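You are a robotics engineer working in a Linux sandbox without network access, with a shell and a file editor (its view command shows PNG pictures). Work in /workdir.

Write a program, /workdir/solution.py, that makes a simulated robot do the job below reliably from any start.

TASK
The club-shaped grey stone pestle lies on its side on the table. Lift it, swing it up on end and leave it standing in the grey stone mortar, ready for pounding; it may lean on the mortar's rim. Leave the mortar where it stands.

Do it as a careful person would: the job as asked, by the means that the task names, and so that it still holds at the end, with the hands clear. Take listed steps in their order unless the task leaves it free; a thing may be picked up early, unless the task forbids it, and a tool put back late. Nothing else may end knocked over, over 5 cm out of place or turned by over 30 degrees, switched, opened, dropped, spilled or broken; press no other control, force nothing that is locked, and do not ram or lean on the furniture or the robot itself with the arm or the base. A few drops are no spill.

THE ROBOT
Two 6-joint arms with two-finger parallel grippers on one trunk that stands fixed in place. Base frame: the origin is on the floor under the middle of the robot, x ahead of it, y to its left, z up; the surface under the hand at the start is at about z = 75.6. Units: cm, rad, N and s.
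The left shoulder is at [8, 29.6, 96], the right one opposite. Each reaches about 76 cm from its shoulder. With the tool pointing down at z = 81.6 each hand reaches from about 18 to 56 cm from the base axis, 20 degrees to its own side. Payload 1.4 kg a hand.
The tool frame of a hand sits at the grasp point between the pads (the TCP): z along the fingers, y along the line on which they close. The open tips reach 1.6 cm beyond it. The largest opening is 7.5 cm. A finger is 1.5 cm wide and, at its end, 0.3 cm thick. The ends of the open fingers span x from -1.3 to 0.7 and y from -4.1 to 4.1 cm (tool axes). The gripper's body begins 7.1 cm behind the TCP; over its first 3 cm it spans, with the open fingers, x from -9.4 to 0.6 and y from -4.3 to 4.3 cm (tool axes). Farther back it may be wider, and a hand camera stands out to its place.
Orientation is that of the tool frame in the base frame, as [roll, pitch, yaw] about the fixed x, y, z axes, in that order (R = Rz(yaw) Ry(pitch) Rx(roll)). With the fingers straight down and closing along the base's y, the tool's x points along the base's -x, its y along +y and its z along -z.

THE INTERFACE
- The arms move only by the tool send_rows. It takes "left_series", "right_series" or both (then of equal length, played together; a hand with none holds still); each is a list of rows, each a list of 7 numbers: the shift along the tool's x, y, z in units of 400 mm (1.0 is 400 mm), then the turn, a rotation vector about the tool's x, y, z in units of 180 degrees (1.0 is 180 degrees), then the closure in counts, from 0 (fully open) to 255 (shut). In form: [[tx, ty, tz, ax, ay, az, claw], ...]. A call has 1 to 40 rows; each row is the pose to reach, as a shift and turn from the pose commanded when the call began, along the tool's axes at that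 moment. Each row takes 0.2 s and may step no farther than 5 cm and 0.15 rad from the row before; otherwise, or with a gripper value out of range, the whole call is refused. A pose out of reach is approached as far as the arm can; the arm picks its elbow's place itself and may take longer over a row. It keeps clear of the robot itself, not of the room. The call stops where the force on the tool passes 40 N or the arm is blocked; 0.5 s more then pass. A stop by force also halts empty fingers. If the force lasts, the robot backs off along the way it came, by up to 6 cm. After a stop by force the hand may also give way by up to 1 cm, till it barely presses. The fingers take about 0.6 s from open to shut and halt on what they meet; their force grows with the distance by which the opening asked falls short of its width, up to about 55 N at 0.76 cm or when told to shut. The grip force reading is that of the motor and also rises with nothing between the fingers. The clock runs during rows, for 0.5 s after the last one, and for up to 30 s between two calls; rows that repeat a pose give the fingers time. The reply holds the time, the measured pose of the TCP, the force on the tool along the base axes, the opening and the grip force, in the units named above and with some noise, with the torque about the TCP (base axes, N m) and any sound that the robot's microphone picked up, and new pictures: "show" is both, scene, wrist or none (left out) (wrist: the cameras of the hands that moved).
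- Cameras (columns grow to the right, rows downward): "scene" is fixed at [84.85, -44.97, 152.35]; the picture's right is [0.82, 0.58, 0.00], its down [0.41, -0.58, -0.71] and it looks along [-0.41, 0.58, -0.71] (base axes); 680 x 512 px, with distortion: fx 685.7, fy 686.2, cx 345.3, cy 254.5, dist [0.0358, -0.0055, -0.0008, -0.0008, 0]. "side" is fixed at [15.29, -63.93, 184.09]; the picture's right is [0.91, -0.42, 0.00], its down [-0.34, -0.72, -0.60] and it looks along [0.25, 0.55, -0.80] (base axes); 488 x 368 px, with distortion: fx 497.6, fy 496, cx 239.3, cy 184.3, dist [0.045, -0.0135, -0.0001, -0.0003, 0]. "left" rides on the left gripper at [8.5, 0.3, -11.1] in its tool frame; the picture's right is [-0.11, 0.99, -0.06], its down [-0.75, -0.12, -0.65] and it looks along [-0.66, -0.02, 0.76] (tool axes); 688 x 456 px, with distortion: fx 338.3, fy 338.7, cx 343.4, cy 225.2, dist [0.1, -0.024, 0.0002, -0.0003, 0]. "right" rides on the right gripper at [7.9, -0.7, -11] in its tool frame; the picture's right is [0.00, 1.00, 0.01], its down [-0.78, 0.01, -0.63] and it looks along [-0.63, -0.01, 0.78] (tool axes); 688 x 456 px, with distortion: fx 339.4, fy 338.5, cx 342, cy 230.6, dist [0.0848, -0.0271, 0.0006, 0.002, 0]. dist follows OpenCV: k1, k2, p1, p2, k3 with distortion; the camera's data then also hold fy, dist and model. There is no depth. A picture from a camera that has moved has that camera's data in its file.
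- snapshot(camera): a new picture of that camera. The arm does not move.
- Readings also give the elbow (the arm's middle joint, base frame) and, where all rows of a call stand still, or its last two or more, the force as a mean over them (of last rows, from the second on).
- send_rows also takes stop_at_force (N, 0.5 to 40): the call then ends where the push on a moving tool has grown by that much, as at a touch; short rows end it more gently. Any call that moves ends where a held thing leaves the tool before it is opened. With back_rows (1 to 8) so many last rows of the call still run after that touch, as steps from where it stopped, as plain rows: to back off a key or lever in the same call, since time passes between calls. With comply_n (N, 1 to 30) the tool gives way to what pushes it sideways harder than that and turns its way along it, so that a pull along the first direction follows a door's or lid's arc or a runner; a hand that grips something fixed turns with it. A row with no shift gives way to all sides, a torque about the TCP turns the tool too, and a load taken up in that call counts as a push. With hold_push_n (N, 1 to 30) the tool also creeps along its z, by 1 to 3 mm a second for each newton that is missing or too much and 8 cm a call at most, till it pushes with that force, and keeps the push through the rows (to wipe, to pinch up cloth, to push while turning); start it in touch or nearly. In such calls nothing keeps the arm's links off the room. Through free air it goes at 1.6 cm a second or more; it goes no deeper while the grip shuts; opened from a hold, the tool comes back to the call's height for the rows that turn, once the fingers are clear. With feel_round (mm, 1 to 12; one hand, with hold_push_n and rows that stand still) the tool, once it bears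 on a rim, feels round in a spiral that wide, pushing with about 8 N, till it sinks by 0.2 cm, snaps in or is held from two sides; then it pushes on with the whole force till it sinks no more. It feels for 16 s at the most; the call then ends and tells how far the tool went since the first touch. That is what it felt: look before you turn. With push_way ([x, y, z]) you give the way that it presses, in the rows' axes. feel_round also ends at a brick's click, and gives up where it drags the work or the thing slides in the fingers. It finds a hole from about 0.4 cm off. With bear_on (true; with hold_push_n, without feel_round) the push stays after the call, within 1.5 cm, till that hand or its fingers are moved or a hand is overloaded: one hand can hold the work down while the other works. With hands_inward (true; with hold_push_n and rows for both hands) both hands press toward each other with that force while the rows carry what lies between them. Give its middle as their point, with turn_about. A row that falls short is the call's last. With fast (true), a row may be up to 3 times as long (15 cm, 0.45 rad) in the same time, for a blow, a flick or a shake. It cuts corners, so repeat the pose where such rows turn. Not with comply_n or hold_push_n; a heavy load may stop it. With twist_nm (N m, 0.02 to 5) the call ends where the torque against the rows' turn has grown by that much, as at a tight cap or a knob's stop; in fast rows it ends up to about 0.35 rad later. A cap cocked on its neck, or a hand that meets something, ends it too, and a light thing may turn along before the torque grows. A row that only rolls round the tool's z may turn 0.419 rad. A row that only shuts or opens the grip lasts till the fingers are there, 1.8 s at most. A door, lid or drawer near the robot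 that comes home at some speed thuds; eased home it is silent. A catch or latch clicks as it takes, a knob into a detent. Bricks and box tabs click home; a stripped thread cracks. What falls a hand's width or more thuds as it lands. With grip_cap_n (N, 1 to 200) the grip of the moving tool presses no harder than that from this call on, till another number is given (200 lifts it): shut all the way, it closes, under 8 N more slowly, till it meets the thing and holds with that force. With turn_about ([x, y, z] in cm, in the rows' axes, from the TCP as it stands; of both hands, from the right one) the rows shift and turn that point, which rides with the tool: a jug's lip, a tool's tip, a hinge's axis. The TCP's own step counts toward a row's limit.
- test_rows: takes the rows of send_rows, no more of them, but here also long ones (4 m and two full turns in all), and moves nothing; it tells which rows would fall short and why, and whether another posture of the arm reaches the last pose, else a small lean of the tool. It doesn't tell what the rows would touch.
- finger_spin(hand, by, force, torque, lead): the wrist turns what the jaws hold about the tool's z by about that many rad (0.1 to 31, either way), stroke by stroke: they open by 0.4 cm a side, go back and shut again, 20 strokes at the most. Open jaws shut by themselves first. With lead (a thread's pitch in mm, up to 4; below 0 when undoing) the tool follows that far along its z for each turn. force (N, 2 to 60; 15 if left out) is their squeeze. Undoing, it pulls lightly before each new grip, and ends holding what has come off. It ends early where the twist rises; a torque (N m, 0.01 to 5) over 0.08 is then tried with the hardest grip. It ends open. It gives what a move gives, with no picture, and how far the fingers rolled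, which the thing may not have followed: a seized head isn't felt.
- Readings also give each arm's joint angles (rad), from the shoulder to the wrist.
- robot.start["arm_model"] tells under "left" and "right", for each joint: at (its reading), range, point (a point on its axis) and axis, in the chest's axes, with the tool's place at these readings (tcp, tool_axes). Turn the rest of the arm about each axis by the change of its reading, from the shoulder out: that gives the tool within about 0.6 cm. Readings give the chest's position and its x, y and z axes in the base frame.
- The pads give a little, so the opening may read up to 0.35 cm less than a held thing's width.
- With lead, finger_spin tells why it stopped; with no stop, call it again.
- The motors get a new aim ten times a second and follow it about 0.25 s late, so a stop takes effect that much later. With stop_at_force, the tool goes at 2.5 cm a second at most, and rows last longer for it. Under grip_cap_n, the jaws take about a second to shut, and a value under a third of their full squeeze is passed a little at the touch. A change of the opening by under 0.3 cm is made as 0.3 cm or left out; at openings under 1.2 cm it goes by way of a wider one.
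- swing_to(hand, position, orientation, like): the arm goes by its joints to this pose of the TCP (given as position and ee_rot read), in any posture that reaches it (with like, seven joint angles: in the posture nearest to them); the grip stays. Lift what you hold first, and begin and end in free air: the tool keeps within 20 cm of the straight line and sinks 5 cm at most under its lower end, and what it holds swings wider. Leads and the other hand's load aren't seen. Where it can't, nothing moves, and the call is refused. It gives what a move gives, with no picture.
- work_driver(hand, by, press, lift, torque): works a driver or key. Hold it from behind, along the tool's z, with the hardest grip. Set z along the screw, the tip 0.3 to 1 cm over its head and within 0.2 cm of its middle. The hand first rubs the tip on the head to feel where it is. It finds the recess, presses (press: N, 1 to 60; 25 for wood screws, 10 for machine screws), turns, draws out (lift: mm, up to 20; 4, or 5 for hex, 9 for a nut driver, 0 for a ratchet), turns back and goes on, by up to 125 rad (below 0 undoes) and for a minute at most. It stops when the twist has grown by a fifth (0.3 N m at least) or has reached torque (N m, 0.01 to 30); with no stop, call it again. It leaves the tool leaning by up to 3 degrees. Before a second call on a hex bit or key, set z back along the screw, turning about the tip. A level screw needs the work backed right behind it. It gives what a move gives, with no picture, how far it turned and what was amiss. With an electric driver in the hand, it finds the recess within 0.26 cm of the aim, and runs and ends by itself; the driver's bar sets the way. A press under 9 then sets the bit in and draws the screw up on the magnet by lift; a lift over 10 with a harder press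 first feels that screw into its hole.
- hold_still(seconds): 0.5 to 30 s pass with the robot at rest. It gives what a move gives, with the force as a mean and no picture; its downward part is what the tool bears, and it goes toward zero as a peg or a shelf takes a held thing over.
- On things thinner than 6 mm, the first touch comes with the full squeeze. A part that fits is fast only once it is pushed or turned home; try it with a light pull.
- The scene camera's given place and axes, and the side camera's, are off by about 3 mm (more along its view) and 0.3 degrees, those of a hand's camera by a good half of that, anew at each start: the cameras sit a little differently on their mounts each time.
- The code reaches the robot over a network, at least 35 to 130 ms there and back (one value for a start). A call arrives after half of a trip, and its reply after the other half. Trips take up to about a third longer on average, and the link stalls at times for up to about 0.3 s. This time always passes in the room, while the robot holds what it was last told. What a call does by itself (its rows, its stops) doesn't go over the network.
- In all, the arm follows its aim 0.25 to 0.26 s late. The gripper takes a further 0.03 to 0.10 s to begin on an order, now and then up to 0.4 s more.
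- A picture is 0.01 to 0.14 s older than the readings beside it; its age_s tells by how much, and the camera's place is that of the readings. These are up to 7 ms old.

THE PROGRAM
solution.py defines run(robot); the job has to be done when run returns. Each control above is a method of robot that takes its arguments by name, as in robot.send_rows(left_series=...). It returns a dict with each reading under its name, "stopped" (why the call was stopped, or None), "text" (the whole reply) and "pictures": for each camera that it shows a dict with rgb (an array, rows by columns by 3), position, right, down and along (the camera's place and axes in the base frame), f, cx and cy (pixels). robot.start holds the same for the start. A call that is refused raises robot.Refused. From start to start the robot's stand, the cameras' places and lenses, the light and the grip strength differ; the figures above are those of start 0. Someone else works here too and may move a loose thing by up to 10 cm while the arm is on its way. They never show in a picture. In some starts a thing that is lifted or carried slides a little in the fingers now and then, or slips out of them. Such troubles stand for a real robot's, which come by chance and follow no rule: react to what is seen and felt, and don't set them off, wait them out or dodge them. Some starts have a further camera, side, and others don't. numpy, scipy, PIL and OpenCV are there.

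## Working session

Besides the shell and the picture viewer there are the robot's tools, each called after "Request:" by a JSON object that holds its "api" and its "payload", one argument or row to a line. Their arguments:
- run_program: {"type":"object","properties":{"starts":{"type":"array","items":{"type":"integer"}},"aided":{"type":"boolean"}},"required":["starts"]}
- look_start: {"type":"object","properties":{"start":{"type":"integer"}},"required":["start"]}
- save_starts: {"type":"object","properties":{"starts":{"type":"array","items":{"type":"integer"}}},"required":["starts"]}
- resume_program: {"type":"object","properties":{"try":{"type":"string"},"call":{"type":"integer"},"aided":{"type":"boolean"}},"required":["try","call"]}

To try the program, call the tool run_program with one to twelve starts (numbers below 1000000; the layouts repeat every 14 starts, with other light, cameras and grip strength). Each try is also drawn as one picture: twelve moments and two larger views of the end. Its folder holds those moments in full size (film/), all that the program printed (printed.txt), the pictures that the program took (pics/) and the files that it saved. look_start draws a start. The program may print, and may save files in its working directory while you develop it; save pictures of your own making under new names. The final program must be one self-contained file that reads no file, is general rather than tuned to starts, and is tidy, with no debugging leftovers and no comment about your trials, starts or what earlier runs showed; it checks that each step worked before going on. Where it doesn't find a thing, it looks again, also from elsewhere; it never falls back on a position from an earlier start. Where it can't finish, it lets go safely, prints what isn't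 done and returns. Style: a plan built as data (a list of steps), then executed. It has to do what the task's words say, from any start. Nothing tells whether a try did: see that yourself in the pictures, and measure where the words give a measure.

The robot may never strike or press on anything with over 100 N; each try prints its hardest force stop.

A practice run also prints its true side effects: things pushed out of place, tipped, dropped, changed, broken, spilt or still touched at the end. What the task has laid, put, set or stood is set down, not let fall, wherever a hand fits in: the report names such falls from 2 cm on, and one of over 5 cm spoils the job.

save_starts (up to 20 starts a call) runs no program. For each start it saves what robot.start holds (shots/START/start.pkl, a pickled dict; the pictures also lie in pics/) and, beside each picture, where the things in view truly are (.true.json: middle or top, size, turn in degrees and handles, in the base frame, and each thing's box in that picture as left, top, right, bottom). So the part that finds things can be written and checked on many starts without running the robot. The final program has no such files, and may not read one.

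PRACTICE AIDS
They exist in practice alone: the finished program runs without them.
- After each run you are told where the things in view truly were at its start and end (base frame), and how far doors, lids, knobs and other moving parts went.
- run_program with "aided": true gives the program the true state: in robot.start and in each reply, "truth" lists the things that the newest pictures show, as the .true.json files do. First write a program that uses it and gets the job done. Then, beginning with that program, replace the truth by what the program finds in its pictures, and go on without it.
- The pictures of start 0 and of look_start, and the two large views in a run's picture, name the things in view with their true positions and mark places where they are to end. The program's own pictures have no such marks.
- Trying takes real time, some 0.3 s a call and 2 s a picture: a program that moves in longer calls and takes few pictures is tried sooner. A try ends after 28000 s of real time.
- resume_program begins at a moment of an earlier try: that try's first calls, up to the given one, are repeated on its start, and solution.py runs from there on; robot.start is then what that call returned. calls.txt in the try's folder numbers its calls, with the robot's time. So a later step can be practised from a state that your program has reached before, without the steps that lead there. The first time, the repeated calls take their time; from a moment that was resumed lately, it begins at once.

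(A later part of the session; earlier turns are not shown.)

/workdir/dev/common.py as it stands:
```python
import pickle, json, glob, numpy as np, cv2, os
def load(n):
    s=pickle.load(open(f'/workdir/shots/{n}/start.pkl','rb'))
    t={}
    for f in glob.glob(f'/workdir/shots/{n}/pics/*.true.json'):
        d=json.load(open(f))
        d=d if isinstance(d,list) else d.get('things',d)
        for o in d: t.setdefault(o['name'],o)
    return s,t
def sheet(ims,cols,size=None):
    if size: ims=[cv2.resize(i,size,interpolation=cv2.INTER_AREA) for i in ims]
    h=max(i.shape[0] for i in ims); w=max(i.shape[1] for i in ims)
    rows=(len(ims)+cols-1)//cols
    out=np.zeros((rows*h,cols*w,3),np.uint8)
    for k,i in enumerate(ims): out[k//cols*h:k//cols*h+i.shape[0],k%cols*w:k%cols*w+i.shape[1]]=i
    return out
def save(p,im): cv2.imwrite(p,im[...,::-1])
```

```bash
cd /workdir/dev; python3 -c "
from common import *
ims=[]
ns=sorted(int(x) for x in os.listdir('../shots'))
for n in ns[20:]:
    s,t=load(n)
    im=np.ascontiguousarray(s['pictures']['scene']['rgb']).copy()
    cv2.putText(im,str(n),(10,40),0,1.3,(255,255,0),2)
    ims.append(im)
    print(n,n%14,{k:v['rgb'].shape[:2] for k,v in s['pictures'].items()},s['pictures']['scene']['position'],s['left_position'],s['right_position'])
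    print('    ',[[b for a,b in t.get(k,{}).items() if a not in('box','name')] for k in ('pestle','stone mortar')])
save('a.png',sheet(ims[8:],4,(480,360)))
s,t=load(13)
print({k:(v['centre'],v.get('size')) for k,v in t.items()})
"
```

```text
20 6 {'scene': (512, 680), 'right': (456, 688), 'left': (456, 688), 'side': (368, 488)} [ 20.59 -48.   155.53] [26.51, 20.15, 103.34] [39.32, -29.98, 88.42]
     [[[62.4, 17.7, 77.3], [4.0, 3.8, 15.5], -85.0, 92, [75.1, 79.5]], [[62.8, 1.3, 80.0], [14.0, 13.6, 8.8], -82.0, 0, [75.6, 84.4]]]
21 7 {'scene': (512, 680), 'right': (456, 688), 'left': (456, 688), 'side': (368, 488)} [102.71   3.63 149.31] [24.85, 11.6, 102.86] [25.35, -10.19, 102.89]
     [[[62.6, 10.5, 76.8], [4.0, 3.8, 15.5], -85.0, 92, [74.6, 79.0]], [[64.9, -5.6, 79.5], [14.0, 13.6, 8.8], -78.0, 0, [75.1, 83.9]]]
22 8 {'scene': (512, 680), 'right': (456, 688), 'left': (456, 688), 'side': (368, 488)} [ 23.71 -37.38 162.76] [39.8, 30.1, 88.58] [39.76, -29.78, 88.45]
     [[[63.2, 17.1, 78.5], [4.0, 3.8, 15.5], -83.0, 92, [76.3, 80.7]], [[65.9, 0.1, 81.2], [14.0, 13.6, 8.8], -85.0, 0, [76.8, 85.5]]]
23 9 {'scene': (512, 680), 'right': (456, 688), 'left': (456, 688), 'side': (368, 488)} [ 60.21 -64.12 146.28] [39.74, 29.93, 88.51] [39.68, -30.24, 88.44]
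     [[[63.8, 13.3, 77.9], [4.0, 3.8, 15.5], -86.0, 92, [75.8, 80.1]], [[65.6, -2.2, 80.7], [14.0, 13.6, 8.8], -90.0, 0, [76.3, 85.0]]]
24 10 {'scene': (512, 680), 'right': (456, 688), 'left': (456, 688), 'side': (368, 488)} [ 51.02  50.95 157.23] [39.78, 29.8, 88.64] [39.87, -29.96, 88.44]
     [[[58.4, 5.7, 78.5], [4.0, 3.8, 15.5], -94.0, 92, [76.3, 80.7]], [[56.8, -9.4, 81.2], [14.0, 13.6, 8.8], -95.0, 0, [76.8, 85.6]]]
25 11 {'scene': (512, 680), 'right': (456, 688), 'left': (456, 688), 'side': (368, 488)} [ 82.82  42.59 161.98] [39.68, 30.02, 88.57] [39.85, -29.94, 88.46]
     [[[64.3, 6.9, 78.0], [4.0, 3.8, 15.5], -88.0, 92, [75.8, 80.2]], [[65.8, -8.0, 80.7], [14.0, 13.6, 8.8], -75.0, 0, [76.3, 85.1]]]
26 12 {'scene': (512, 680), 'right': (456, 688), 'left': (456, 688), 'side': (368, 488)} [ 89.4  -59.53 140.64] [39.57, 30.01, 88.73] [39.54, -30.27, 88.47]
     [[[64.0, 13.9, 77.8], [4.0, 3.8, 15.5], -88.0, 92, [75.7, 80.0]], [[66.0, -2.4, 80.6], [14.0, 13.6, 8.8], -90.0, 0, [76.2, 84.9]]]
27 13 {'scene': (512, 680), 'right': (456, 688), 'left': (456, 688), 'side': (368, 488)} [127.81  78.04 166.86] [24.49, 47.85, 102.96] [25.28, -9.93, 103.07]
     [[[64.9, 14.0, 77.1], [4.0, 3.8, 15.5], -87.0, 92, [74.9, 79.3]], [[67.2, -1.7, 79.8], [14.0, 13.6, 8.8], -89.0, 0, [75.4, 84.1]]]
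1001 7 {'scene': (512, 680), 'right': (456, 688), 'left': (456, 688), 'side': (368, 488)} [ 95.02  49.36 135.02] [28.96, 16.53, 102.94] [24.57, -11.49, 102.89]
     [[[62.6, 10.5, 76.8], [4.0, 3.8, 15.5], -85.0, 92, [74.6, 79.0]], [[64.9, -5.6, 79.5], [14.0, 13.6, 8.8], -78.0, 0, [75.1, 83.9]]]
2002 0 {'scene': (512, 680), 'right': (456, 688), 'left': (456, 688), 'side': (368, 488)} [107.69   0.7  147.59] [28.1, 18.2, 103.29] [39.81, -29.96, 88.43]
     [[[57.8, 18.0, 77.3], [4.0, 3.8, 15.5], -84.0, 92, [75.1, 79.5]], [[60.8, 1.6, 80.0], [14.0, 13.6, 8.8], -76.0, 0, [75.6, 84.3]]]
3003 7 {'scene': (512, 680), 'right': (456, 688), 'left': (456, 688), 'side': (368, 488)} [ 76.15 -64.1  142.14] [25.02, 10.79, 102.94] [39.68, -30.28, 88.41]
     [[[62.6, 10.5, 76.8], [4.0, 3.8, 15.5], -85.0, 92, [74.6, 79.0]], [[64.9, -5.6, 79.5], [14.0, 13.6, 8.8], -78.0, 0, [75.1, 83.9]]]
4004 0 {'scene': (512, 680), 'right': (456, 688), 'left': (456, 688), 'side': (368, 488)} [ 95.17 -34.99 151.33] [28.24, 17.95, 103.28] [39.8, -30.01, 88.43]
     [[[57.8, 18.0, 77.3], [4.0, 3.8, 15.5], -84.0, 92, [75.1, 79.5]], [[60.8, 1.6, 80.0], [14.0, 13.6, 8.8], -76.0, 0, [75.6, 84.3]]]
50005 11 {'scene': (512, 680), 'right': (456, 688), 'left': (456, 688), 'side': (368, 488)} [ 24.76 -40.86 160.03] [39.68, 30.22, 88.55] [39.86, -29.98, 88.45]
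     [[[64.3, 6.9, 78.0], [4.0, 3.8, 15.5], -88.0, 92, [75.8, 80.2]], [[65.8, -8.0, 80.7], [14.0, 13.6, 8.8], -75.0, 0, [76.3, 85.1]]]
60006 2 {'scene': (512, 680), 'right': (456, 688), 'left': (456, 688), 'side': (368, 488)} [124.45 -13.64 142.61] [39.78, 30.32, 88.55] [39.68, -30.3, 88.42]
     [[[65.1, 12.3, 78.6], [4.0, 3.8, 15.5], -85.0, 92, [76.4, 80.8]], [[67.6, -4.3, 81.3], [14.0, 13.6, 8.8], -67.0, 0, [77.0, 85.7]]]
70007 7 {'scene': (512, 680), 'right': (456, 688), 'left': (456, 688), 'side': (368, 488)} [ 15.13 -62.21 185.48] [29.74, 15.24, 102.96] [39.69, -30.29, 88.42]
     [[[62.6, 10.5, 76.8], [4.0, 3.8, 15.5], -85.0, 92, [74.6, 79.0]], [[64.9, -5.6, 79.5], [14.0, 13.6, 8.8], -78.0, 0, [75.1, 83.9]]]
123456 4 {'scene': (512, 680), 'right': (456, 688), 'left': (456, 688), 'side': (368, 488)} [ 20.25  44.92 155.97] [39.28, 30.08, 89.01] [39.72, -29.98, 88.41]
     [[[60.3, 6.7, 78.0], [4.0, 3.8, 15.5], -87.0, 92, [75.8, 80.2]], [[60.7, -8.7, 80.7], [14.0, 13.6, 8.8], -90.0, 0, [76.3, 85.1]]]
234567 11 {'scene': (512, 680), 'right': (456, 688), 'left': (456, 688), 'side': (368, 488)} [ 27.12 -62.79 190.57] [39.66, 30.21, 88.52] [39.87, -29.93, 88.44]
     [[[64.3, 6.9, 78.0], [4.0, 3.8, 15.5], -88.0, 92, [75.8, 80.2]], [[65.8, -8.0, 80.7], [14.0, 13.6, 8.8], -75.0, 0, [76.3, 85.1]]]
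345678 4 {'scene': (512, 680), 'right': (456, 688), 'left': (456, 688), 'side': (368, 488)} [ 67.88  53.47 155.13] [39.29, 30.23, 89.08] [39.71, -29.98, 88.44]
     [[[60.3, 6.7, 78.0], [4.0, 3.8, 15.5], -87.0, 92, [75.8, 80.2]], [[60.7, -8.7, 80.7], [14.0, 13.6, 8.8], -90.0, 0, [76.3, 85.1]]]
800008 6 {'scene': (512, 680), 'right': (456, 688), 'left': (456, 688), 'side': (368, 488)} [ 88.61 -46.28 152.02] [27.75, 18.41, 103.32] [39.35, -29.96, 88.46]
     [[[62.4, 17.7, 77.3], [4.0, 3.8, 15.5], -85.0, 92, [75.1, 79.5]], [[62.8, 1.3, 80.0], [14.0, 13.6, 8.8], -82.0, 0, [75.6, 84.4]]]
900009 5 {'scene': (512, 680), 'right': (456, 688), 'left': (456, 688), 'side': (368, 488)} [ 65.02 -44.4  157.77] [31.01, 29.98, 103.36] [23.84, -13.09, 103.37]
     [[[63.0, 1.7, 77.3], [4.0, 3.8, 15.5], -96.0, 92, [75.1, 79.5]], [[61.6, -12.8, 80.0], [14.0, 13.6, 8.8], -94.0, 0, [75.6, 84.4]]]
{'pestle': ([64.9, 14.0, 77.1], [4.0, 3.8, 15.5]), 'stone mortar': ([67.2, -1.7, 79.8], [14.0, 13.6, 8.8]), 'spring roll': ([65.8, -24.8, 77.1], [8.2, 2.2, 2.2]), 'dinner plate': ([69.8, -27.4, 76.4], [20.0, 20.0, 2.0]), 'garlic clove': ([76.1, -10.6, 75.8], [2.9, 1.3, 1.1]), 'spring roll wrapper': ([72.7, -55.7, 77.1], None), 'rolling board': ([72.7, -55.7, 76.2], [30.9, 23.8, 1.7])}
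```

```bash
cd /workdir/dev; cat >> common.py <<'E'
def proj(c,P):
    P=np.asarray(P,float); d=P-c['position']
    z=d@c['along']; x=d@c['right']/z; y=d@c['down']/z
    k1,k2,p1,p2,k3=c.get('dist',np.zeros(5)); r=x*x+y*y; g=1+k1*r+k2*r*r+k3*r**3
    return np.stack([c['f']*(x*g+2*p1*x*y+p2*(r+2*x*x))+c['cx'],c.get('fy',c['f'])*(y*g+p1*(r+2*y*y)+2*p2*x*y)+c['cy']],-1)
def crop(c,P,half_cm,size=450):
    uv=proj(c,P); h=half_cm*c['f']/((np.asarray(P)-c['position'])@c['along'])
    k=size/(2*h); M=np.array([[k,0,size/2-k*uv[0]],[0,k,size/2-k*uv[1]]])
    return cv2.warpAffine(c['rgb'],M,(size,size),flags=cv2.INTER_CUBIC),M
NS=sorted(int(x) for x in os.listdir('/workdir/shots'))
E
python3 -c "
from common import *
ims=[]
for n,k in [(13,'pestle'),(7,'pestle'),(0,'pestle'),(1,'pestle'),(3,'stone mortar'),(4,'stone mortar'),(6,'stone mortar'),(15,'stone mortar')]:
    s,t=load(n); ims.append(crop(s['scene'],t[k]['centre'],10)[0])
for n,k in [(9,'left'),(4,'left'),(11,'left'),(3,'right')]:
    s,t=load(n); im=crop(s['scene'],np.array(s[k+'_position'])+[2,0,7],14)[0]; ims.append((255*(im/255)**.6).astype(np.uint8))
save('a.png',sheet(ims,4))
"
```

```text
Traceback (most recent call last):
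  File "<string>", line 5, in <module>
    s,t=load(n); ims.append(crop(s['scene'],t[k]['centre'],10)[0])
                                 ~^^^^^^^^^
KeyError: 'scene'
```

View /workdir/dev/a.png

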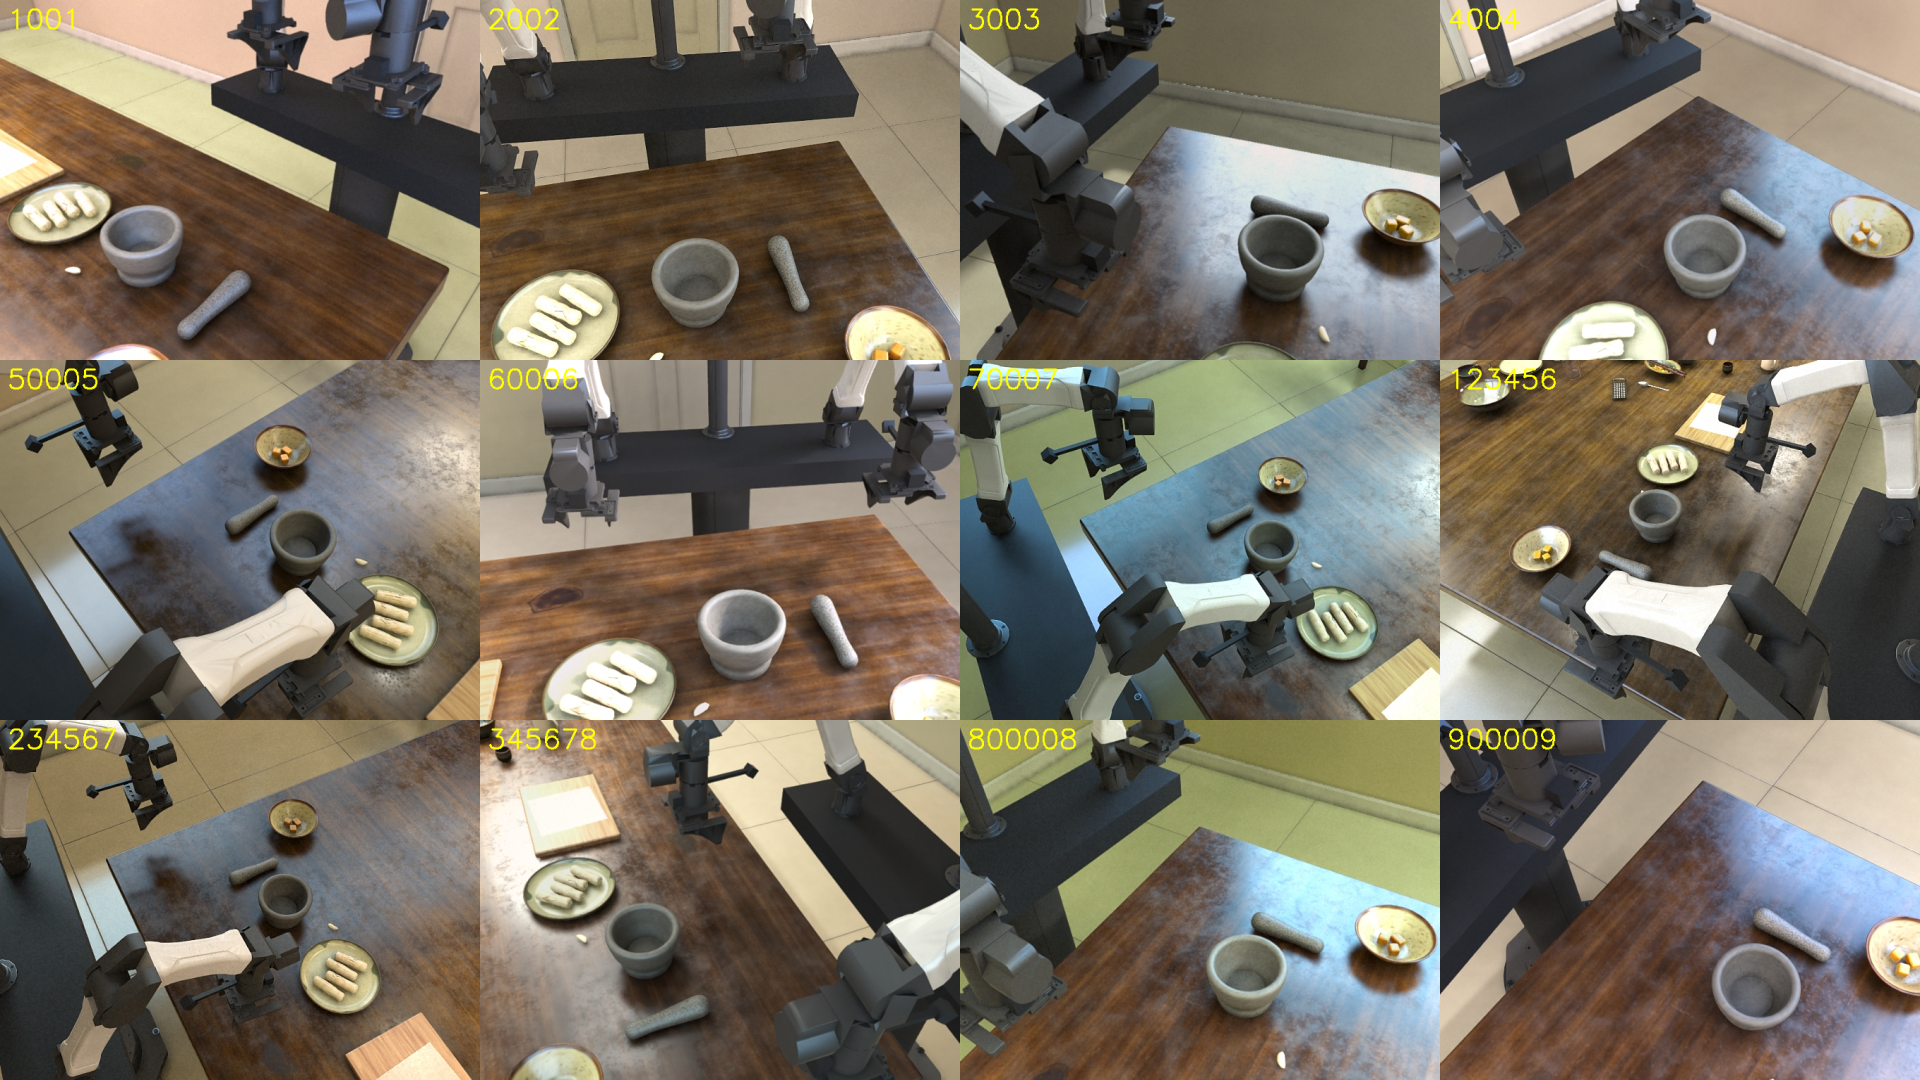

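```bash
cd /workdir/dev; sed -i "s/^    t={}/    t={}; s.update(s['pictures'])/" common.py; python3 -c "
from common import *
ims=[]
for n,k in [(13,'pestle'),(7,'pestle'),(0,'pestle'),(1,'pestle'),(3,'stone mortar'),(4,'stone mortar'),(6,'stone mortar'),(15,'stone mortar')]:
    s,t=load(n); ims.append(crop(s['scene'],t[k]['centre'],10)[0])
for n,k in [(9,'left'),(4,'left'),(11,'left'),(3,'right')]:
    s,t=load(n); im=crop(s['scene'],np.array(s[k+'_position'])+[2,0,7],14)[0]; ims.append((255*(im/255)**.6).astype(np.uint8))
save('a.png',sheet(ims,4))
"
```

```text
(no output)
```

View /workdir/dev/a.png

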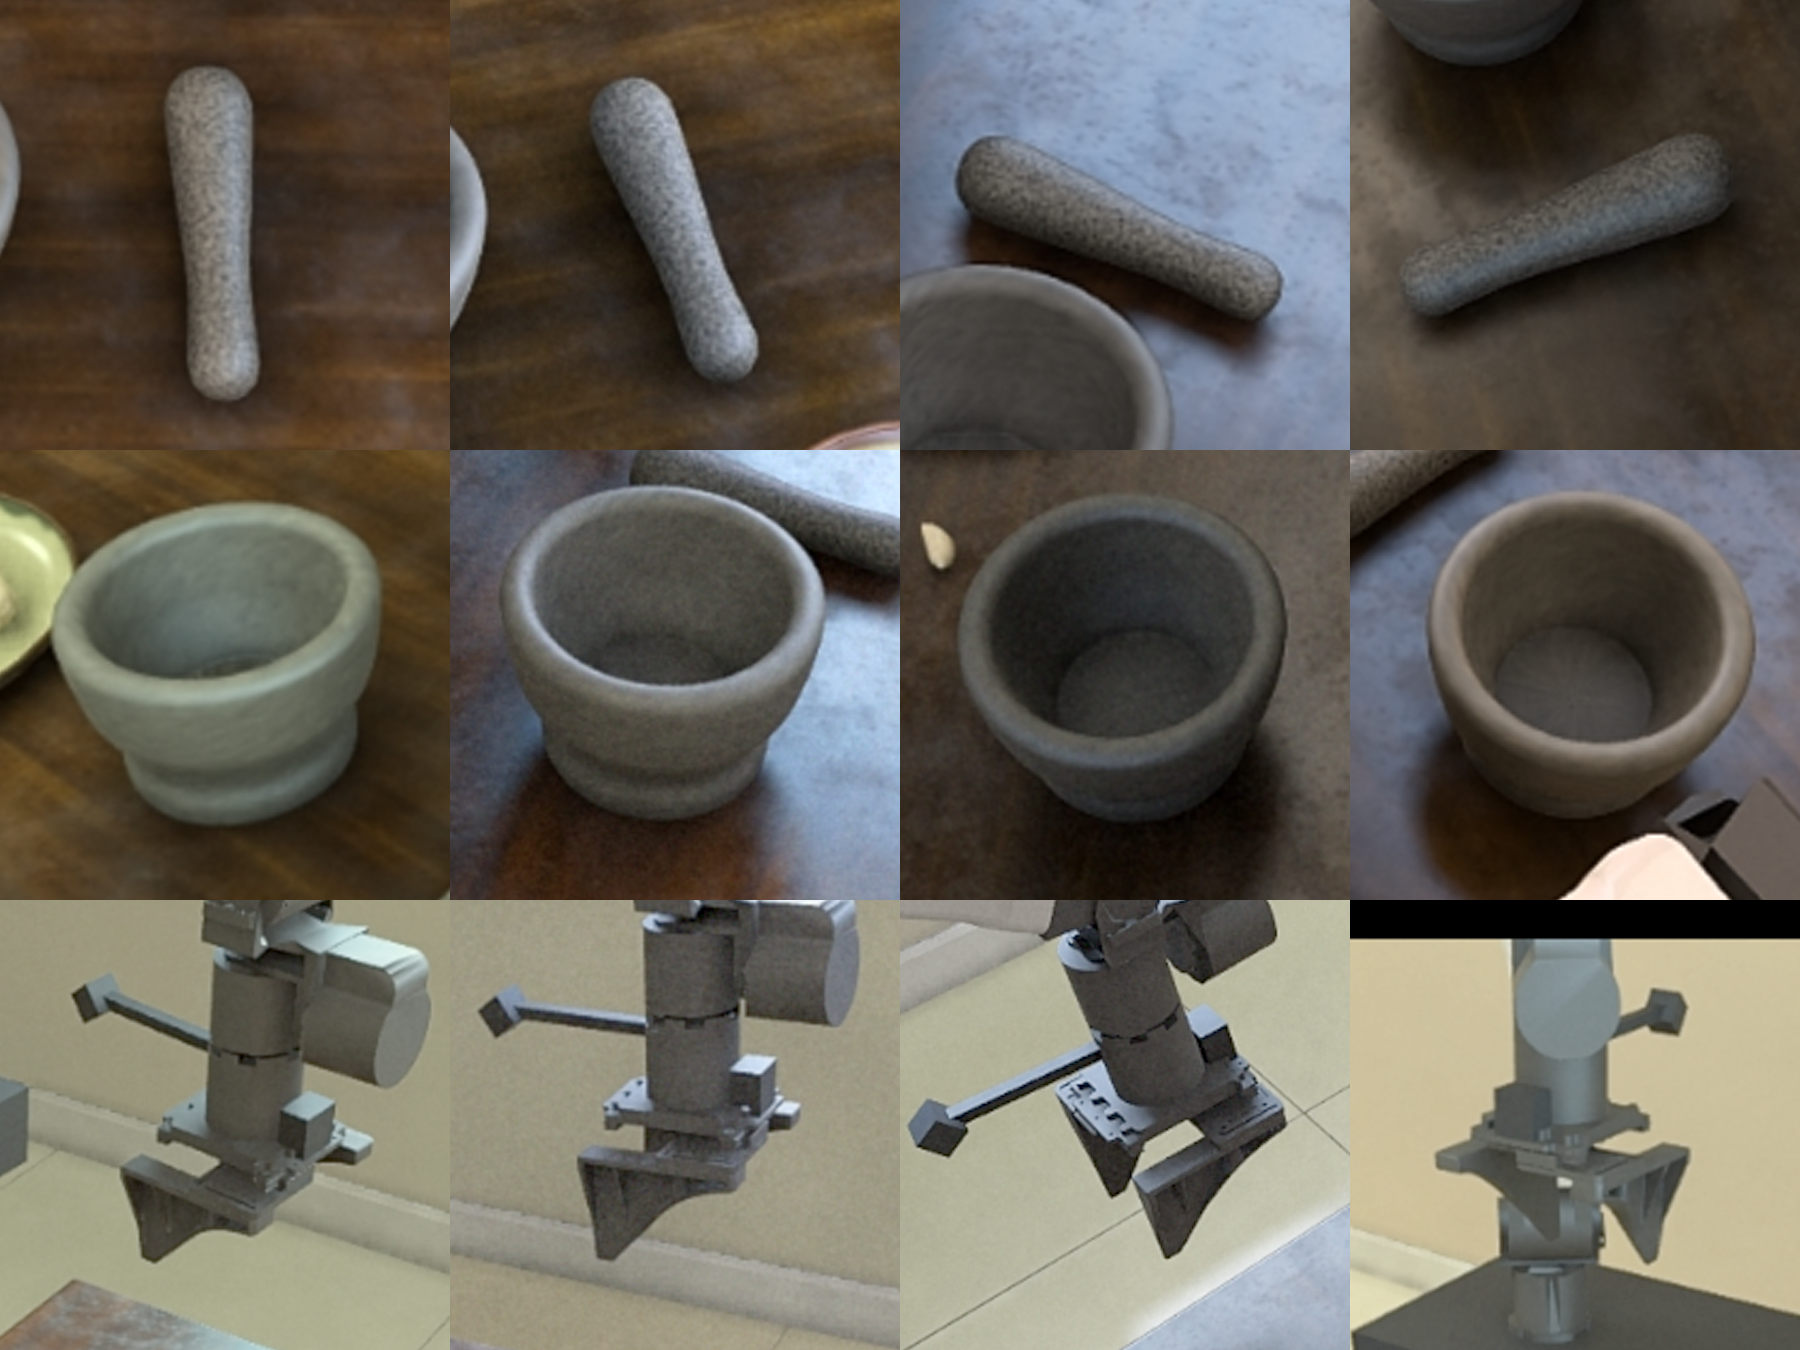

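```bash
cd /workdir/dev; cat > base0.py <<'E'
import numpy as np, cv2, pickle
from scipy.spatial.transform import Rotation
UP=np.array([0,0,1.])
def unit(v):
    v=np.asarray(v,float); return v/np.maximum(np.linalg.norm(v,axis=-1,keepdims=True),1e-9)
def rot(v): return Rotation.from_rotvec(v).as_matrix()
def rotvec(R): return Rotation.from_matrix(R).as_rotvec()
class Kin:
    def __init__(self,m,chest):
        P=np.array(m['point'])+chest; A=np.array(m['axis']); R=np.array(m['tool_axes']).T; tcp=np.array(m['tcp'])+chest
        W=P[6]+A[6]*((P[5]-P[6])@A[6])
        self.base=np.r_[P[0,:2],P[1,2]]; self.off=R.T@(tcp-W)
        self.L=[np.linalg.norm(a-b) for a,b in ((self.base,P[1]),(P[1],P[3]),(P[3],P[4]),(P[4],W))]
        J=[0,1,3,4,5,6]
        g,_,pts=self.geom(tcp,R)
        n=np.array([-np.sin(g[0]),np.cos(g[0]),0])
        self.sign=np.sign(np.sum(A[J]*np.array([UP,n,n,n,np.cross(W-P[4],n),R[:,2]]),1))
        self.zero=np.array(m['at'])[J]-self.sign*g; self.range=np.array(m['range'])[J]
    def geom(self,p,R):
        L0,L1,L2,L3=self.L
        W=p-R@self.off; d=W-self.base
        yaw=np.arctan2(d[...,1],d[...,0]); e=np.stack([np.cos(yaw),np.sin(yaw),0*yaw],-1); n=np.cross(UP,e)
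        z=R[...,2]; side=np.arcsin(np.clip((z*n).sum(-1),-1,1)); pitch=np.arctan2(-z[...,2],(z*e).sum(-1))
        r=np.hypot(d[...,0],d[...,1])-L0-L3*np.cos(pitch); h=d[...,2]+L3*np.sin(pitch); D=np.hypot(r,h)
        a=np.arctan2(-h,r)
        a1=a-np.arccos(np.clip((L1**2+D**2-L2**2)/(2*L1*D),-1,1)); a2=a+np.arccos(np.clip((L2**2+D**2-L1**2)/(2*L2*D),-1,1))
        link=np.cos(pitch)[...,None]*e-np.sin(pitch)[...,None]*UP; ref=np.cross(n,link)
        roll=np.arctan2((R[...,0]*np.cross(z,ref)).sum(-1),(R[...,0]*ref).sum(-1))
        return np.stack([yaw,a1,a2-a1,pitch-a2,side,roll],-1),L1+L2-D,W
    def ik(self,p,R):
        g,slack,_=self.geom(p,R); q=self.zero+self.sign*g
        return q,slack,np.minimum(q-self.range[:,0],self.range[:,1]-q).min(-1)
def grasp_R(u,tilt):
    """u: head->knob, level; tilt>0: fingers point toward the knob"""
    u=unit(np.r_[u[:2],0]); z=np.sin(tilt)*u-np.cos(tilt)*UP; y=np.cross(UP,u)
    return np.stack([np.cross(y,z),y,z],1)
class Bot:
    def __init__(s,robot):
        s.r=robot; s.last=robot.start; s.claw={'left':0,'right':0}; s.log=[]; s.truth={}
        s.note(robot.start,'start')
    def note(s,rep,tag=''):
        if 'left_position' in rep: s.last=rep
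        for o in (rep.get('truth') or {}).get('things',[]) if isinstance(rep.get('truth'),dict) else (rep.get('truth') or []): s.truth[o['name']]=o
        s.log.append((tag,rep)); return rep
    def pose(s,h): return np.array(s.last[h+'_position']),Rotation.from_euler('xyz',s.last[h+'_ee_rot']).as_matrix()
    def move(s,h,p,R,step=2.5,turn=.1,tag='',**kw):
        p0,R0=s.pose(h); d=R0.T@(p-p0); w=rotvec(R0.T@R)
        n=int(min(38,max(2,np.ceil(1.5*max(np.linalg.norm(d)/step,np.linalg.norm(w)/turn)))))
        t=np.arange(1,n+1)/n; t=t*t*(3-2*t)
        rows=[[*(k*d/40),*(k*w/np.pi),s.claw[h]] for k in t]
        rep=s.note(s.r.send_rows(**{h+'_series':rows},**kw),tag)
        p1,R1=s.pose(h)
        print(tag,'t',rep['time'],'pos',p1,'err',np.round(p1-p,2),np.round(np.degrees(rotvec(R1@R.T)),1),'F',rep[h+'_force'],'w',rep[h+'_gripper_width'],rep[h+'_grasp_force'],rep['stopped'])
        return rep
    def grip(s,h,c,n=4,**kw):
        s.claw[h]=c; rep=s.note(s.r.send_rows(**{h+'_series':[[0]*6+[c]]*n},**kw),'grip')
        print('grip',c,rep[h+'_position'],rep[h+'_gripper_width'],rep[h+'_grasp_force'],rep[h+'_force'],rep['stopped'])
    def look(s,tag,*cams):
        for c in cams: s.note(s.r.snapshot(camera=c),tag)
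        print('   truth',tag,[[v for k,v in s.truth[n].items() if k in('centre','yaw','tilt')] for n in('pestle','stone mortar')])
    def pestle(s):
        o=s.truth['pestle']; a=np.radians(o['yaw']+90); return np.array(o['centre']),np.array([np.cos(a),np.sin(a),0])
    def dump(s): pickle.dump(s.log,open('log.pkl','wb'))
E
cat > exp1.py <<'E'
def run(robot):
    b=Bot(robot)
    try: go(b,robot)
    finally: b.dump()
def go(b,robot):
    h='left'; K=Kin(robot.start['arm_model'][h],np.array(robot.start['chest position']))
    c,u=b.pestle(); m=np.array(b.truth['stone mortar']['centre']); T=b.truth['stone mortar']['foot_top_z'][0]
    g=c-2.0*u; g[2]=T+2.3
    for tilt in np.radians(np.arange(0,50,2)):
        R=grasp_R(u,tilt); q,sl,mg=K.ik(g,R)
        if sl>1: break
    print('tilt',np.degrees(tilt),q,sl,mg)
    b.move(h,g+[-12,0,14],R,tag='far'); b.look('far',h,'scene')
    b.move(h,g+[-4,0,6],R,tag='pre'); b.move(h,g+[-4,0,6],R,tag='pre'); b.look('pre',h,'scene')
    print(b.last['text'], K.ik(*b.pose(h)))
    c,u=b.pestle(); g=c-2.0*u; g[2]=T+2.3
    b.move(h,g+[0,0,1],R,step=1,tag='in');b.move(h,g,R,step=1,tag='in'); b.look('in',h,'scene')
    b.grip(h,255); b.look('gripped',h,'scene')
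    b.move(h,g+[-2,0,3],R,step=1,tag='lift'); b.look('lift',h,'scene')
    g2=np.array([37,c[1]+2,g[2]]); R2=grasp_R(np.array([1,-.3,0]),tilt)
    b.move(h,g2+[0,0,3],R2,tag='carry'); b.look('carry',h,'scene')
    for dz in (1.5,1,.5,0,-.5): b.move(h,g2+[0,0,dz],R2,step=.5,tag='down')
    b.look('down',h,'scene')
    b.grip(h,0); b.look('released',h,'scene')
    b.move(h,g2+[0,0,8],R2,tag='up'); b.look('up',h,'scene')
    c,u=b.pestle(); g=c+3.3*u; g[2]=T+2.0; R=grasp_R(u,np.radians(-25)); print(K.ik(g,R))
    b.move(h,g+[0,0,6],R,tag='pre2');b.move(h,g+[0,0,5],R,tag='pre2'); b.look('pre2',h,'scene')
    c,u=b.pestle(); g=c+3.3*u; g[2]=T+2.0; R=grasp_R(u,np.radians(-25))
    for dz in (1.5,.5,0,-.3): b.move(h,g+[0,0,dz],R,step=.7,tag='in2')
    b.look('in2',h,'scene')
    b.grip(h,255); b.look('gripped2',h,'scene')
    b.move(h,g+[0,0,5],R,step=1,tag='lift2'); b.look('lift2',h,'scene')
    e=unit(np.r_[(m-K.base)[:2],0]); Ru=grasp_R(e,np.radians(65))
    b.move(h,g+[0,0,21],Ru,tag='swing'); b.look('swing',h,'scene')
    top=np.r_[m[:2],T+22.5]; print(K.ik(top,Ru))
    b.move(h,top,Ru,tag='over');b.move(h,top,Ru,tag='over'); b.look('over',h,'scene','side')
    for z in (17,15,14.5,14,13.5,13,12.5):
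        b.move(h,np.r_[m[:2],T+z],Ru,step=.7,tag='lower'); b.look('lower','scene')
    b.look('bottom',h,'side')
    b.grip(h,0,n=8); b.look('let go',h,'scene')
    p,R=b.pose(h); b.move(h,p-10*e+[0,0,8],R,tag='away'); b.look('away',h,'scene','side')
E
cat base0.py exp1.py > ../solution.py
python3 -c "
from common import *; from base0 import *
for n in range(14):
    s,t=load(n); out=[]
    for h in ('left','right'):
        K=Kin(s['arm_model'][h],np.array(s['chest position']))
        if n==0: print(K.L,K.off,K.sign,K.zero,K.base)
        o=t['pestle']; a=np.radians(o['yaw']+90); u=np.array([np.cos(a),np.sin(a),0])
        for d in (1,3,5):
            g=np.array(o['centre'])-d*u+[0,0,.5]
            ok=[tl for tl in range(0,60,2) if K.ik(g,grasp_R(u,np.radians(tl)))[1]>1]
            out.append(ok[0] if ok else None)
        m=np.array(t['stone mortar']['centre']); e=m-K.base
        ok=[p for p in range(0,60,2) if K.ik(m+[0,0,18],grasp_R(e,np.radians(90-p)))[1]>1]
        out.append(('maxpitch',ok[-1] if ok else None))
    print(n,out)
"
```

```text
[np.float64(1.9984243793548957), np.float64(26.39741275201038), np.float64(25.229516444038325), np.float64(7.393495558067887)] [4.39926183e+00 4.42379131e-03 1.66383007e+01] [-1.  1.  1.  1.  1. -1.] [ 5.25483080e-05  1.57085878e+00  2.40188625e-01 -2.40195462e-01
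  1.57070263e+00  1.13584657e-05] [ 6.02 29.99 96.  ]
[np.float64(2.000024999843752), np.float64(26.39923294340197), np.float64(25.2242462721882), np.float64(7.398707699278488)] [4.39409189e+00 6.65110309e-03 1.66317484e+01] [ 1.  1.  1.  1. -1.  1.] [ 6.69229353e-05  1.57087697e+00  2.40086463e-01 -2.40109892e-01
  1.57075940e+00  1.17375284e-04] [  6.02 -30.01  96.  ]
0 [12, 6, 2, ('maxpitch', 44), None, None, 58, ('maxpitch', 40)]
1 [26, 22, 18, ('maxpitch', 32), 42, 38, 32, ('maxpitch', 54)]
2 [34, 28, 24, ('maxpitch', 22), None, None, None, ('maxpitch', 30)]
3 [38, 32, 28, ('maxpitch', 18), 38, 34, 28, ('maxpitch', 56)]
4 [28, 22, 18, ('maxpitch', 30), 48, 42, 38, ('maxpitch', 48)]
5 [38, 34, 28, ('maxpitch', 24), 48, 44, 38, ('maxpitch', 50)]
6 [22, 18, 14, ('maxpitch', 40), None, None, None, ('maxpitch', 36)]
7 [28, 24, 20, ('maxpitch', 28), None, 54, 50, ('maxpitch', 40)]
8 [26, 20, 16, ('maxpitch', 30), None, None, None, ('maxpitch', 30)]
9 [30, 24, 20, ('maxpitch', 28), None, None, None, ('maxpitch', 34)]
10 [24, 18, 14, ('maxpitch', 36), 44, 40, 34, ('maxpitch', 56)]
11 [36, 32, 26, ('maxpitch', 20), 58, 52, 48, ('maxpitch', 38)]
12 [28, 24, 20, ('maxpitch', 28), None, None, None, ('maxpitch', 34)]
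13 [30, 26, 22, ('maxpitch', 26), None, None, None, ('maxpitch', 30)]
```

Request:
{"api": "run_program", "payload": {
  "starts": [0],
  "aided": true
}}

```text
start 0: the program ran to its end; ended at 64 s after 80 calls; force stops 0; side effects: none; picture: runs/003_start0/film.png
truly, at the start (base frame, cm): pestle middle [57.8, 18.0, 77.3], turned -84.0 degrees; stone mortar middle [60.8, 1.6, 80.0], turned -76.0 degrees; spring roll middle [60.4, -21.4, 77.3], turned -123.0 degrees; spring roll middle [58.9, -18.0, 77.3], turned -130.0 degrees; dinner plate middle [62.3, -21.3, 76.6], turned -125.0 degrees; spring roll middle [63.7, -21.9, 77.3], turned -126.0 degrees; spring roll middle [65.7, -24.6, 77.3], turned -119.0 degrees; spring roll wrapper middle [69.6, -51.1, 77.3], its own corners [[59.8, -44.2, 77.3], [62.7, -60.9, 77.3], [79.4, -58.1, 77.3], [76.5, -41.3, 77.3]], 100% lying open; rolling board middle [69.6, -51.1, 76.5], turned -84.0 degrees; garlic clove middle [70.4, -5.9, 76.0], turned -53.0 degrees
truly, at the end (base frame, cm): pestle middle [48.5, 19.4, 77.3], turned -92.0 degrees; stone mortar middle [60.8, 1.6, 80.0], turned -76.0 degrees; spring roll middle [60.4, -21.4, 77.3], turned -123.0 degrees; spring roll middle [58.9, -18.0, 77.3], turned -130.0 degrees; dinner plate middle [62.3, -21.3, 76.6], turned -125.0 degrees; spring roll middle [63.7, -21.9, 77.3], turned -126.0 degrees; garlic clove middle [70.4, -5.9, 76.0], turned -53.0 degrees; spring roll middle [65.7, -24.6, 77.3], turned -119.0 degrees; mango chunk middle [75.2, 28.3, 77.3], turned -109.0 degrees; small speckled bowl middle [75.7, 29.9, 78.2], turned -109.0 degrees; mango chunk middle [74.6, 31.1, 77.5], turned 132.0 degrees; spring roll wrapper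 middle [69.6, -51.1, 77.3], its own corners [[59.8, -44.2, 77.3], [62.7, -60.9, 77.3], [79.4, -58.1, 77.3], [76.5, -41.3, 77.3]], 100% lying open; rolling board middle [69.6, -51.1, 76.5], turned -84.0 degrees; mango chunk middle [77.4, 30.2, 77.2], turned 11.0 degrees
ft2 [[[48.5, 19.4, 77.3], -92.0, 92], [[60.8, 1.6, 80.0], -76.0, 0]]
swing t 43.5 pos [51.89 19.5  97.56] err [ 0.09  0.22 -1.04] [0.  2.3 0.7] F [4.1, -1.1, 0.4] w 0.0 42.7 None
   truth swing [[[48.5, 19.4, 77.3], -92.0, 92], [[60.8, 1.6, 80.0], -76.0, 0]]
(array([ 4.78288399e-01,  6.10528737e-01,  1.41566147e+00, -1.90059476e-02,
        1.57078533e+00,  4.99227949e-05]), np.float64(8.658226311332704), np.float64(1.3807514688046023))
over t 46.8 pos [60.66  1.91 99.07] err [-0.14  0.31  0.97] [-0.1 -1.  -0.3] F [-9.3, 6.1, -2.5] w 0.0 42.4 None
over t 47.8 pos [60.84  1.62 98.02] err [ 0.04  0.02 -0.08] [-0.   0.1  0.1] F [-4.3, 3.5, -0.9] w 0.0 42.0 None
   truth over [[[48.5, 19.4, 77.3], -92.0, 92], [[60.8, 1.6, 80.0], -76.0, 0]]
lower t 51.1 pos [60.98  1.46 93.23] err [ 0.18 -0.14  0.63] [-0.2 -0.3  0.1] F [3.8, -1.5, 1.4] w 0.0 42.4 None
   truth lower [[[48.5, 19.4, 77.3], -92.0, 92], [[60.8, 1.6, 80.0], -76.0, 0]]
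lower t 52.9 pos [60.74  1.51 90.51] err [-0.06 -0.09 -0.09] [0.  0.1 0. ] F [-0.7, 0.4, 2.2] w 0.0 42.4 None
   truth lower [[[48.5, 19.4, 77.3], -92.0, 92], [[60.8, 1.6, 80.0], -76.0, 0]]
lower t 54.0 pos [60.81  1.48 90.12] err [ 0.01 -0.12  0.02] [0.  0.1 0. ] F [-0.5, 1.0, 2.7] w 0.0 42.2 None
   truth lower [[[48.5, 19.4, 77.3], -92.0, 92], [[60.8, 1.6, 80.0], -76.0, 0]]
lower t 55.0 pos [60.79  1.65 89.73] err [-0.01  0.05  0.13] [-0.1 -0.2  0.2] F [0.3, 0.0, 2.6] w 0.0 42.7 None
   truth lower [[[48.5, 19.4, 77.3], -92.0, 92], [[60.8, 1.6, 80.0], -76.0, 0]]
lower t 56.1 pos [60.77  1.59 88.98] err [-0.03 -0.01 -0.12] [ 0.  -0.   0.1] F [-1.7, 0.2, 1.8] w 0.0 42.0 None
   truth lower [[[48.5, 19.4, 77.3], -92.0, 92], [[60.8, 1.6, 80.0], -76.0, 0]]
lower t 57.1 pos [60.82  1.57 88.69] err [ 0.02 -0.03  0.09] [-0.  -0.1  0.2] F [-0.5, 1.0, 1.9] w 0.0 42.6 None
   truth lower [[[48.5, 19.4, 77.3], -92.0, 92], [[60.8, 1.6, 80.0], -76.0, 0]]
lower t 58.2 pos [60.8   1.56 88.04] err [ 0.   -0.04 -0.06] [-0.1  0.1 -0.1] F [1.4, -0.3, 1.6] w 0.0 41.9 None
   truth lower [[[48.5, 19.4, 77.3], -92.0, 92], [[60.8, 1.6, 80.0], -76.0, 0]]
   truth bottom [[[48.5, 19.4, 77.3], -92.0, 92], [[60.8, 1.6, 80.0], -76.0, 0]]
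grip 0 [60.71, 1.62, 87.85] 7.49 0.1 [-3.2, 1.0, 1.2] None
   truth let go [[[48.5, 19.4, 77.3], -92.0, 92], [[60.8, 1.6, 80.0], -76.0, 0]]
away t 63.3 pos [52.17  6.05 94.98] err [ 0.34 -0.17 -0.87] [0.1 0.2 0.1] F [3.0, -2.3, -1.4] w 7.49 0.1 None
   truth away [[[48.5, 19.4, 77.3], -92.0, 92], [[60.8, 1.6, 80.0], -76.0, 0]]
```

```bash
cd /workdir/runs/003_start0; ls . | head -20; grep -v '^left_\|^right_\|^chest' printed.txt | cut -c1-170 | head -42; cd /workdir/dev; cat > show.py <<'E'
import sys; from common import *
def pics(d):
    return [(tag,c,p,rep) for tag,rep in pickle.load(open(glob.glob(d+'/**/log.pkl',recursive=True)[0],'rb')) for c,p in (rep.get('pictures') or {}).items()]
if __name__=='__main__':
    ims=[]
    for tag,c,p,rep in pics(sys.argv[1]):
        if tag in sys.argv[2].split(',') and c in sys.argv[3].split(','):
            im=p['rgb'].copy(); cv2.putText(im,tag,(10,30),0,1,(255,255,0),2); ims.append(im)
    save('a.png',sheet(ims,4,(480,340)))
E
python3 show.py ../runs/003_start0 far,pre,in,lift,carry,down left,scene
```

```text
calls.txt
film
film.png
log.pkl
pics
printed.txt
solution.py
tilt 8.0 [0.22742695 1.25176941 0.63717014 1.12062041 1.61609191 0.32910294] 1.0131552150636338 0.4152695937968407
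far t 2.8 pos [43.66 18.01 92.09] err [-0.15  0.22  0.19] [-0.4  0.5 -0.1] F [0.7, 1.7, 0.7] w 7.49 0.0 None
   truth far [[[57.8, 18.0, 77.3], -84.0, 92], [[60.8, 1.6, 80.0], -76.0, 0]]
pre t 4.9 pos [51.94 17.49 84.25] err [ 0.13 -0.3   0.35] [ 0.1 -0.9 -0. ] F [-9.0, 2.0, -0.5] w 7.49 0.0 None
pre t 5.9 pos [51.96 17.76 83.95] err [ 0.15 -0.03  0.05] [ 0.3 -0.2  0.2] F [-1.0, -1.0, 1.6] w 7.49 0.0 None
   truth pre [[[57.8, 18.0, 77.3], -84.0, 92], [[60.8, 1.6, 80.0], -76.0, 0]]
time: 5.9
left joints allow a turn about the tool's z of: [2.443, -1.745]
       0.35101443]), np.float64(3.5507728936493024), np.float64(0.4592810762801951))
in t 8.6 pos [55.79 17.86 78.81] err [-0.02  0.07 -0.09] [ 0.  -0.1  0.2] F [-9.0, 1.7, 0.5] w 7.49 0.0 None
in t 9.6 pos [55.72 17.83 77.96] err [-0.09  0.04  0.06] [ 0.   0.2 -0.3] F [-8.3, 2.4, 0.7] w 7.49 0.1 None
   truth in [[[57.8, 18.0, 77.3], -84.0, 92], [[60.8, 1.6, 80.0], -76.0, 0]]
grip 255 [55.8, 17.69, 77.89] 3.5 54.1 [-7.8, 1.2, 1.1] None
   truth gripped [[[57.8, 18.1, 77.3], -84.0, 92], [[60.8, 1.6, 80.0], -76.0, 0]]
lift t 14.0 pos [53.37 18.17 79.05] err [-0.44  0.38 -1.85] [ 0.4  2.  -0.1] F [3.7, -0.7, -0.1] w 3.43 54.4 None
   truth lift [[[55.2, 18.7, 77.3], -84.0, 92], [[60.8, 1.6, 80.0], -76.0, 0]]
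carry t 16.6 pos [40.08 19.81 81.08] err [ 3.08 -0.19  0.18] [ 0.4 -0.3  4.7] F [0.3, 0.5, -0.7] w 0.0 42.3 stopped in row 8 (left hand): the held thing left the tool; th
   truth carry [[[48.5, 19.4, 77.3], -92.0, 92], [[60.8, 1.6, 80.0], -76.0, 0]]
down t 19.5 pos [36.93 19.92 79.22] err [-0.07 -0.08 -0.18] [0.2 0.5 0.3] F [3.6, -0.7, -1.1] w 0.0 42.6 None
down t 20.4 pos [37.1  20.02 79.05] err [0.1  0.02 0.15] [-0.3 -0.1 -0. ] F [5.2, -2.8, -2.1] w 0.0 42.4 None
down t 21.4 pos [37.17 19.9  78.8 ] err [ 0.17 -0.1   0.4 ] [-0.3 -0.7 -0.2] F [1.0, 0.2, 1.7] w 0.0 42.2 None
down t 22.6 pos [37.06 19.92 78.08] err [ 0.06 -0.08  0.18] [-0.1 -0.3 -0.3] F [-0.1, -0.6, 2.1] w 0.0 42.5 None
down t 23.8 pos [36.91 20.06 77.25] err [-0.09  0.06 -0.15] [ 0.1  0.3 -0.1] F [-1.6, -0.6, 2.9] w 0.0 43.0 None
   truth down [[[48.5, 19.4, 77.3], -92.0, 92], [[60.8, 1.6, 80.0], -76.0, 0]]
grip 0 [36.81, 19.37, 77.39] 7.46 0.1 [1.7, -2.7, 2.9] None
   truth released [[[48.5, 19.4, 77.3], -92.0, 92], [[60.8, 1.6, 80.0], -76.0, 0]]
up t 27.8 pos [36.5  20.52 84.72] err [-0.5   0.52 -1.18] [1.4 1.1 0.1] F [-0.5, 0.2, -3.5] w 7.46 0.0 None
   truth up [[[48.5, 19.4, 77.3], -92.0, 92], [[60.8, 1.6, 80.0], -76.0, 0]]
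(array([0.19297704, 1.54481432, 0.24018862, 1.78819501, 1.50414983,
       0.14343662]), np.float64(-7.3505462624058), np.float64(-0.25230500809815726))
pre2 t 29.7 pos [46.42 19.8  85.04] err [-5.38  0.52  1.44] [ -1.1 -13.6  -6.2] F [-12.1, 2.5, -1.1] w 7.46 0.1 None
pre2 t 30.4 pos [46.45 19.79 85.03] err [-5.35  0.51  2.43] [ -1.1 -13.7  -6.2] F [-8.7, 2.2, -0.7] w 7.46 0.0 None
   truth pre2 [[[48.5, 19.4, 77.3], -92.0, 92], [[60.8, 1.6, 80.0], -76.0, 0]]
in2 t 31.8 pos [46.61 19.74 84.87] err [-5.19  0.46  5.77] [ -1.4 -13.6  -5.8] F [-1.4, 0.3, 0.6] w 7.46 0.1 None
in2 t 33.0 pos [46.88 19.78 84.35] err [-4.92  0.5   6.25] [ -1.6 -13.7  -5.5] F [-6.9, 0.3, -0.8] w 7.46 0.0 None
in2 t 34.1 pos [46.86 19.76 84.12] err [-4.94  0.48  6.52] [ -1.3 -13.5  -5.1] F [-8.7, 1.4, -1.2] w 7.46 0.1 None
in2 t 35.3 pos [46.96 19.77 84.07] err [-4.84  0.49  6.77] [ -1.4 -13.5  -5.1] F [-1.7, -0.2, 0.4] w 7.46 0.0 None
   truth in2 [[[48.5, 19.4, 77.3], -92.0, 92], [[60.8, 1.6, 80.0], -76.0, 0]]
grip 255 [46.98, 19.78, 83.88] 0.0 42.2 [-8.1, 0.6, -0.1] None
   truth gripped2 [[[48.5, 19.4, 77.3], -92.0, 92], [[60.8, 1.6, 80.0], -76.0, 0]]
lift2 t 38.6 pos [46.99 19.77 83.87] err [-4.81  0.49  1.27] [ -1.4 -13.5  -5.1] F [-4.3, 0.7, 0.3] w 0.0 41.8 None
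   truth lift2 [[[48.5, 19.4, 77.3], -92.0, 92], [[60.8, 1.6, 80.0], -76.0, 0]]
```

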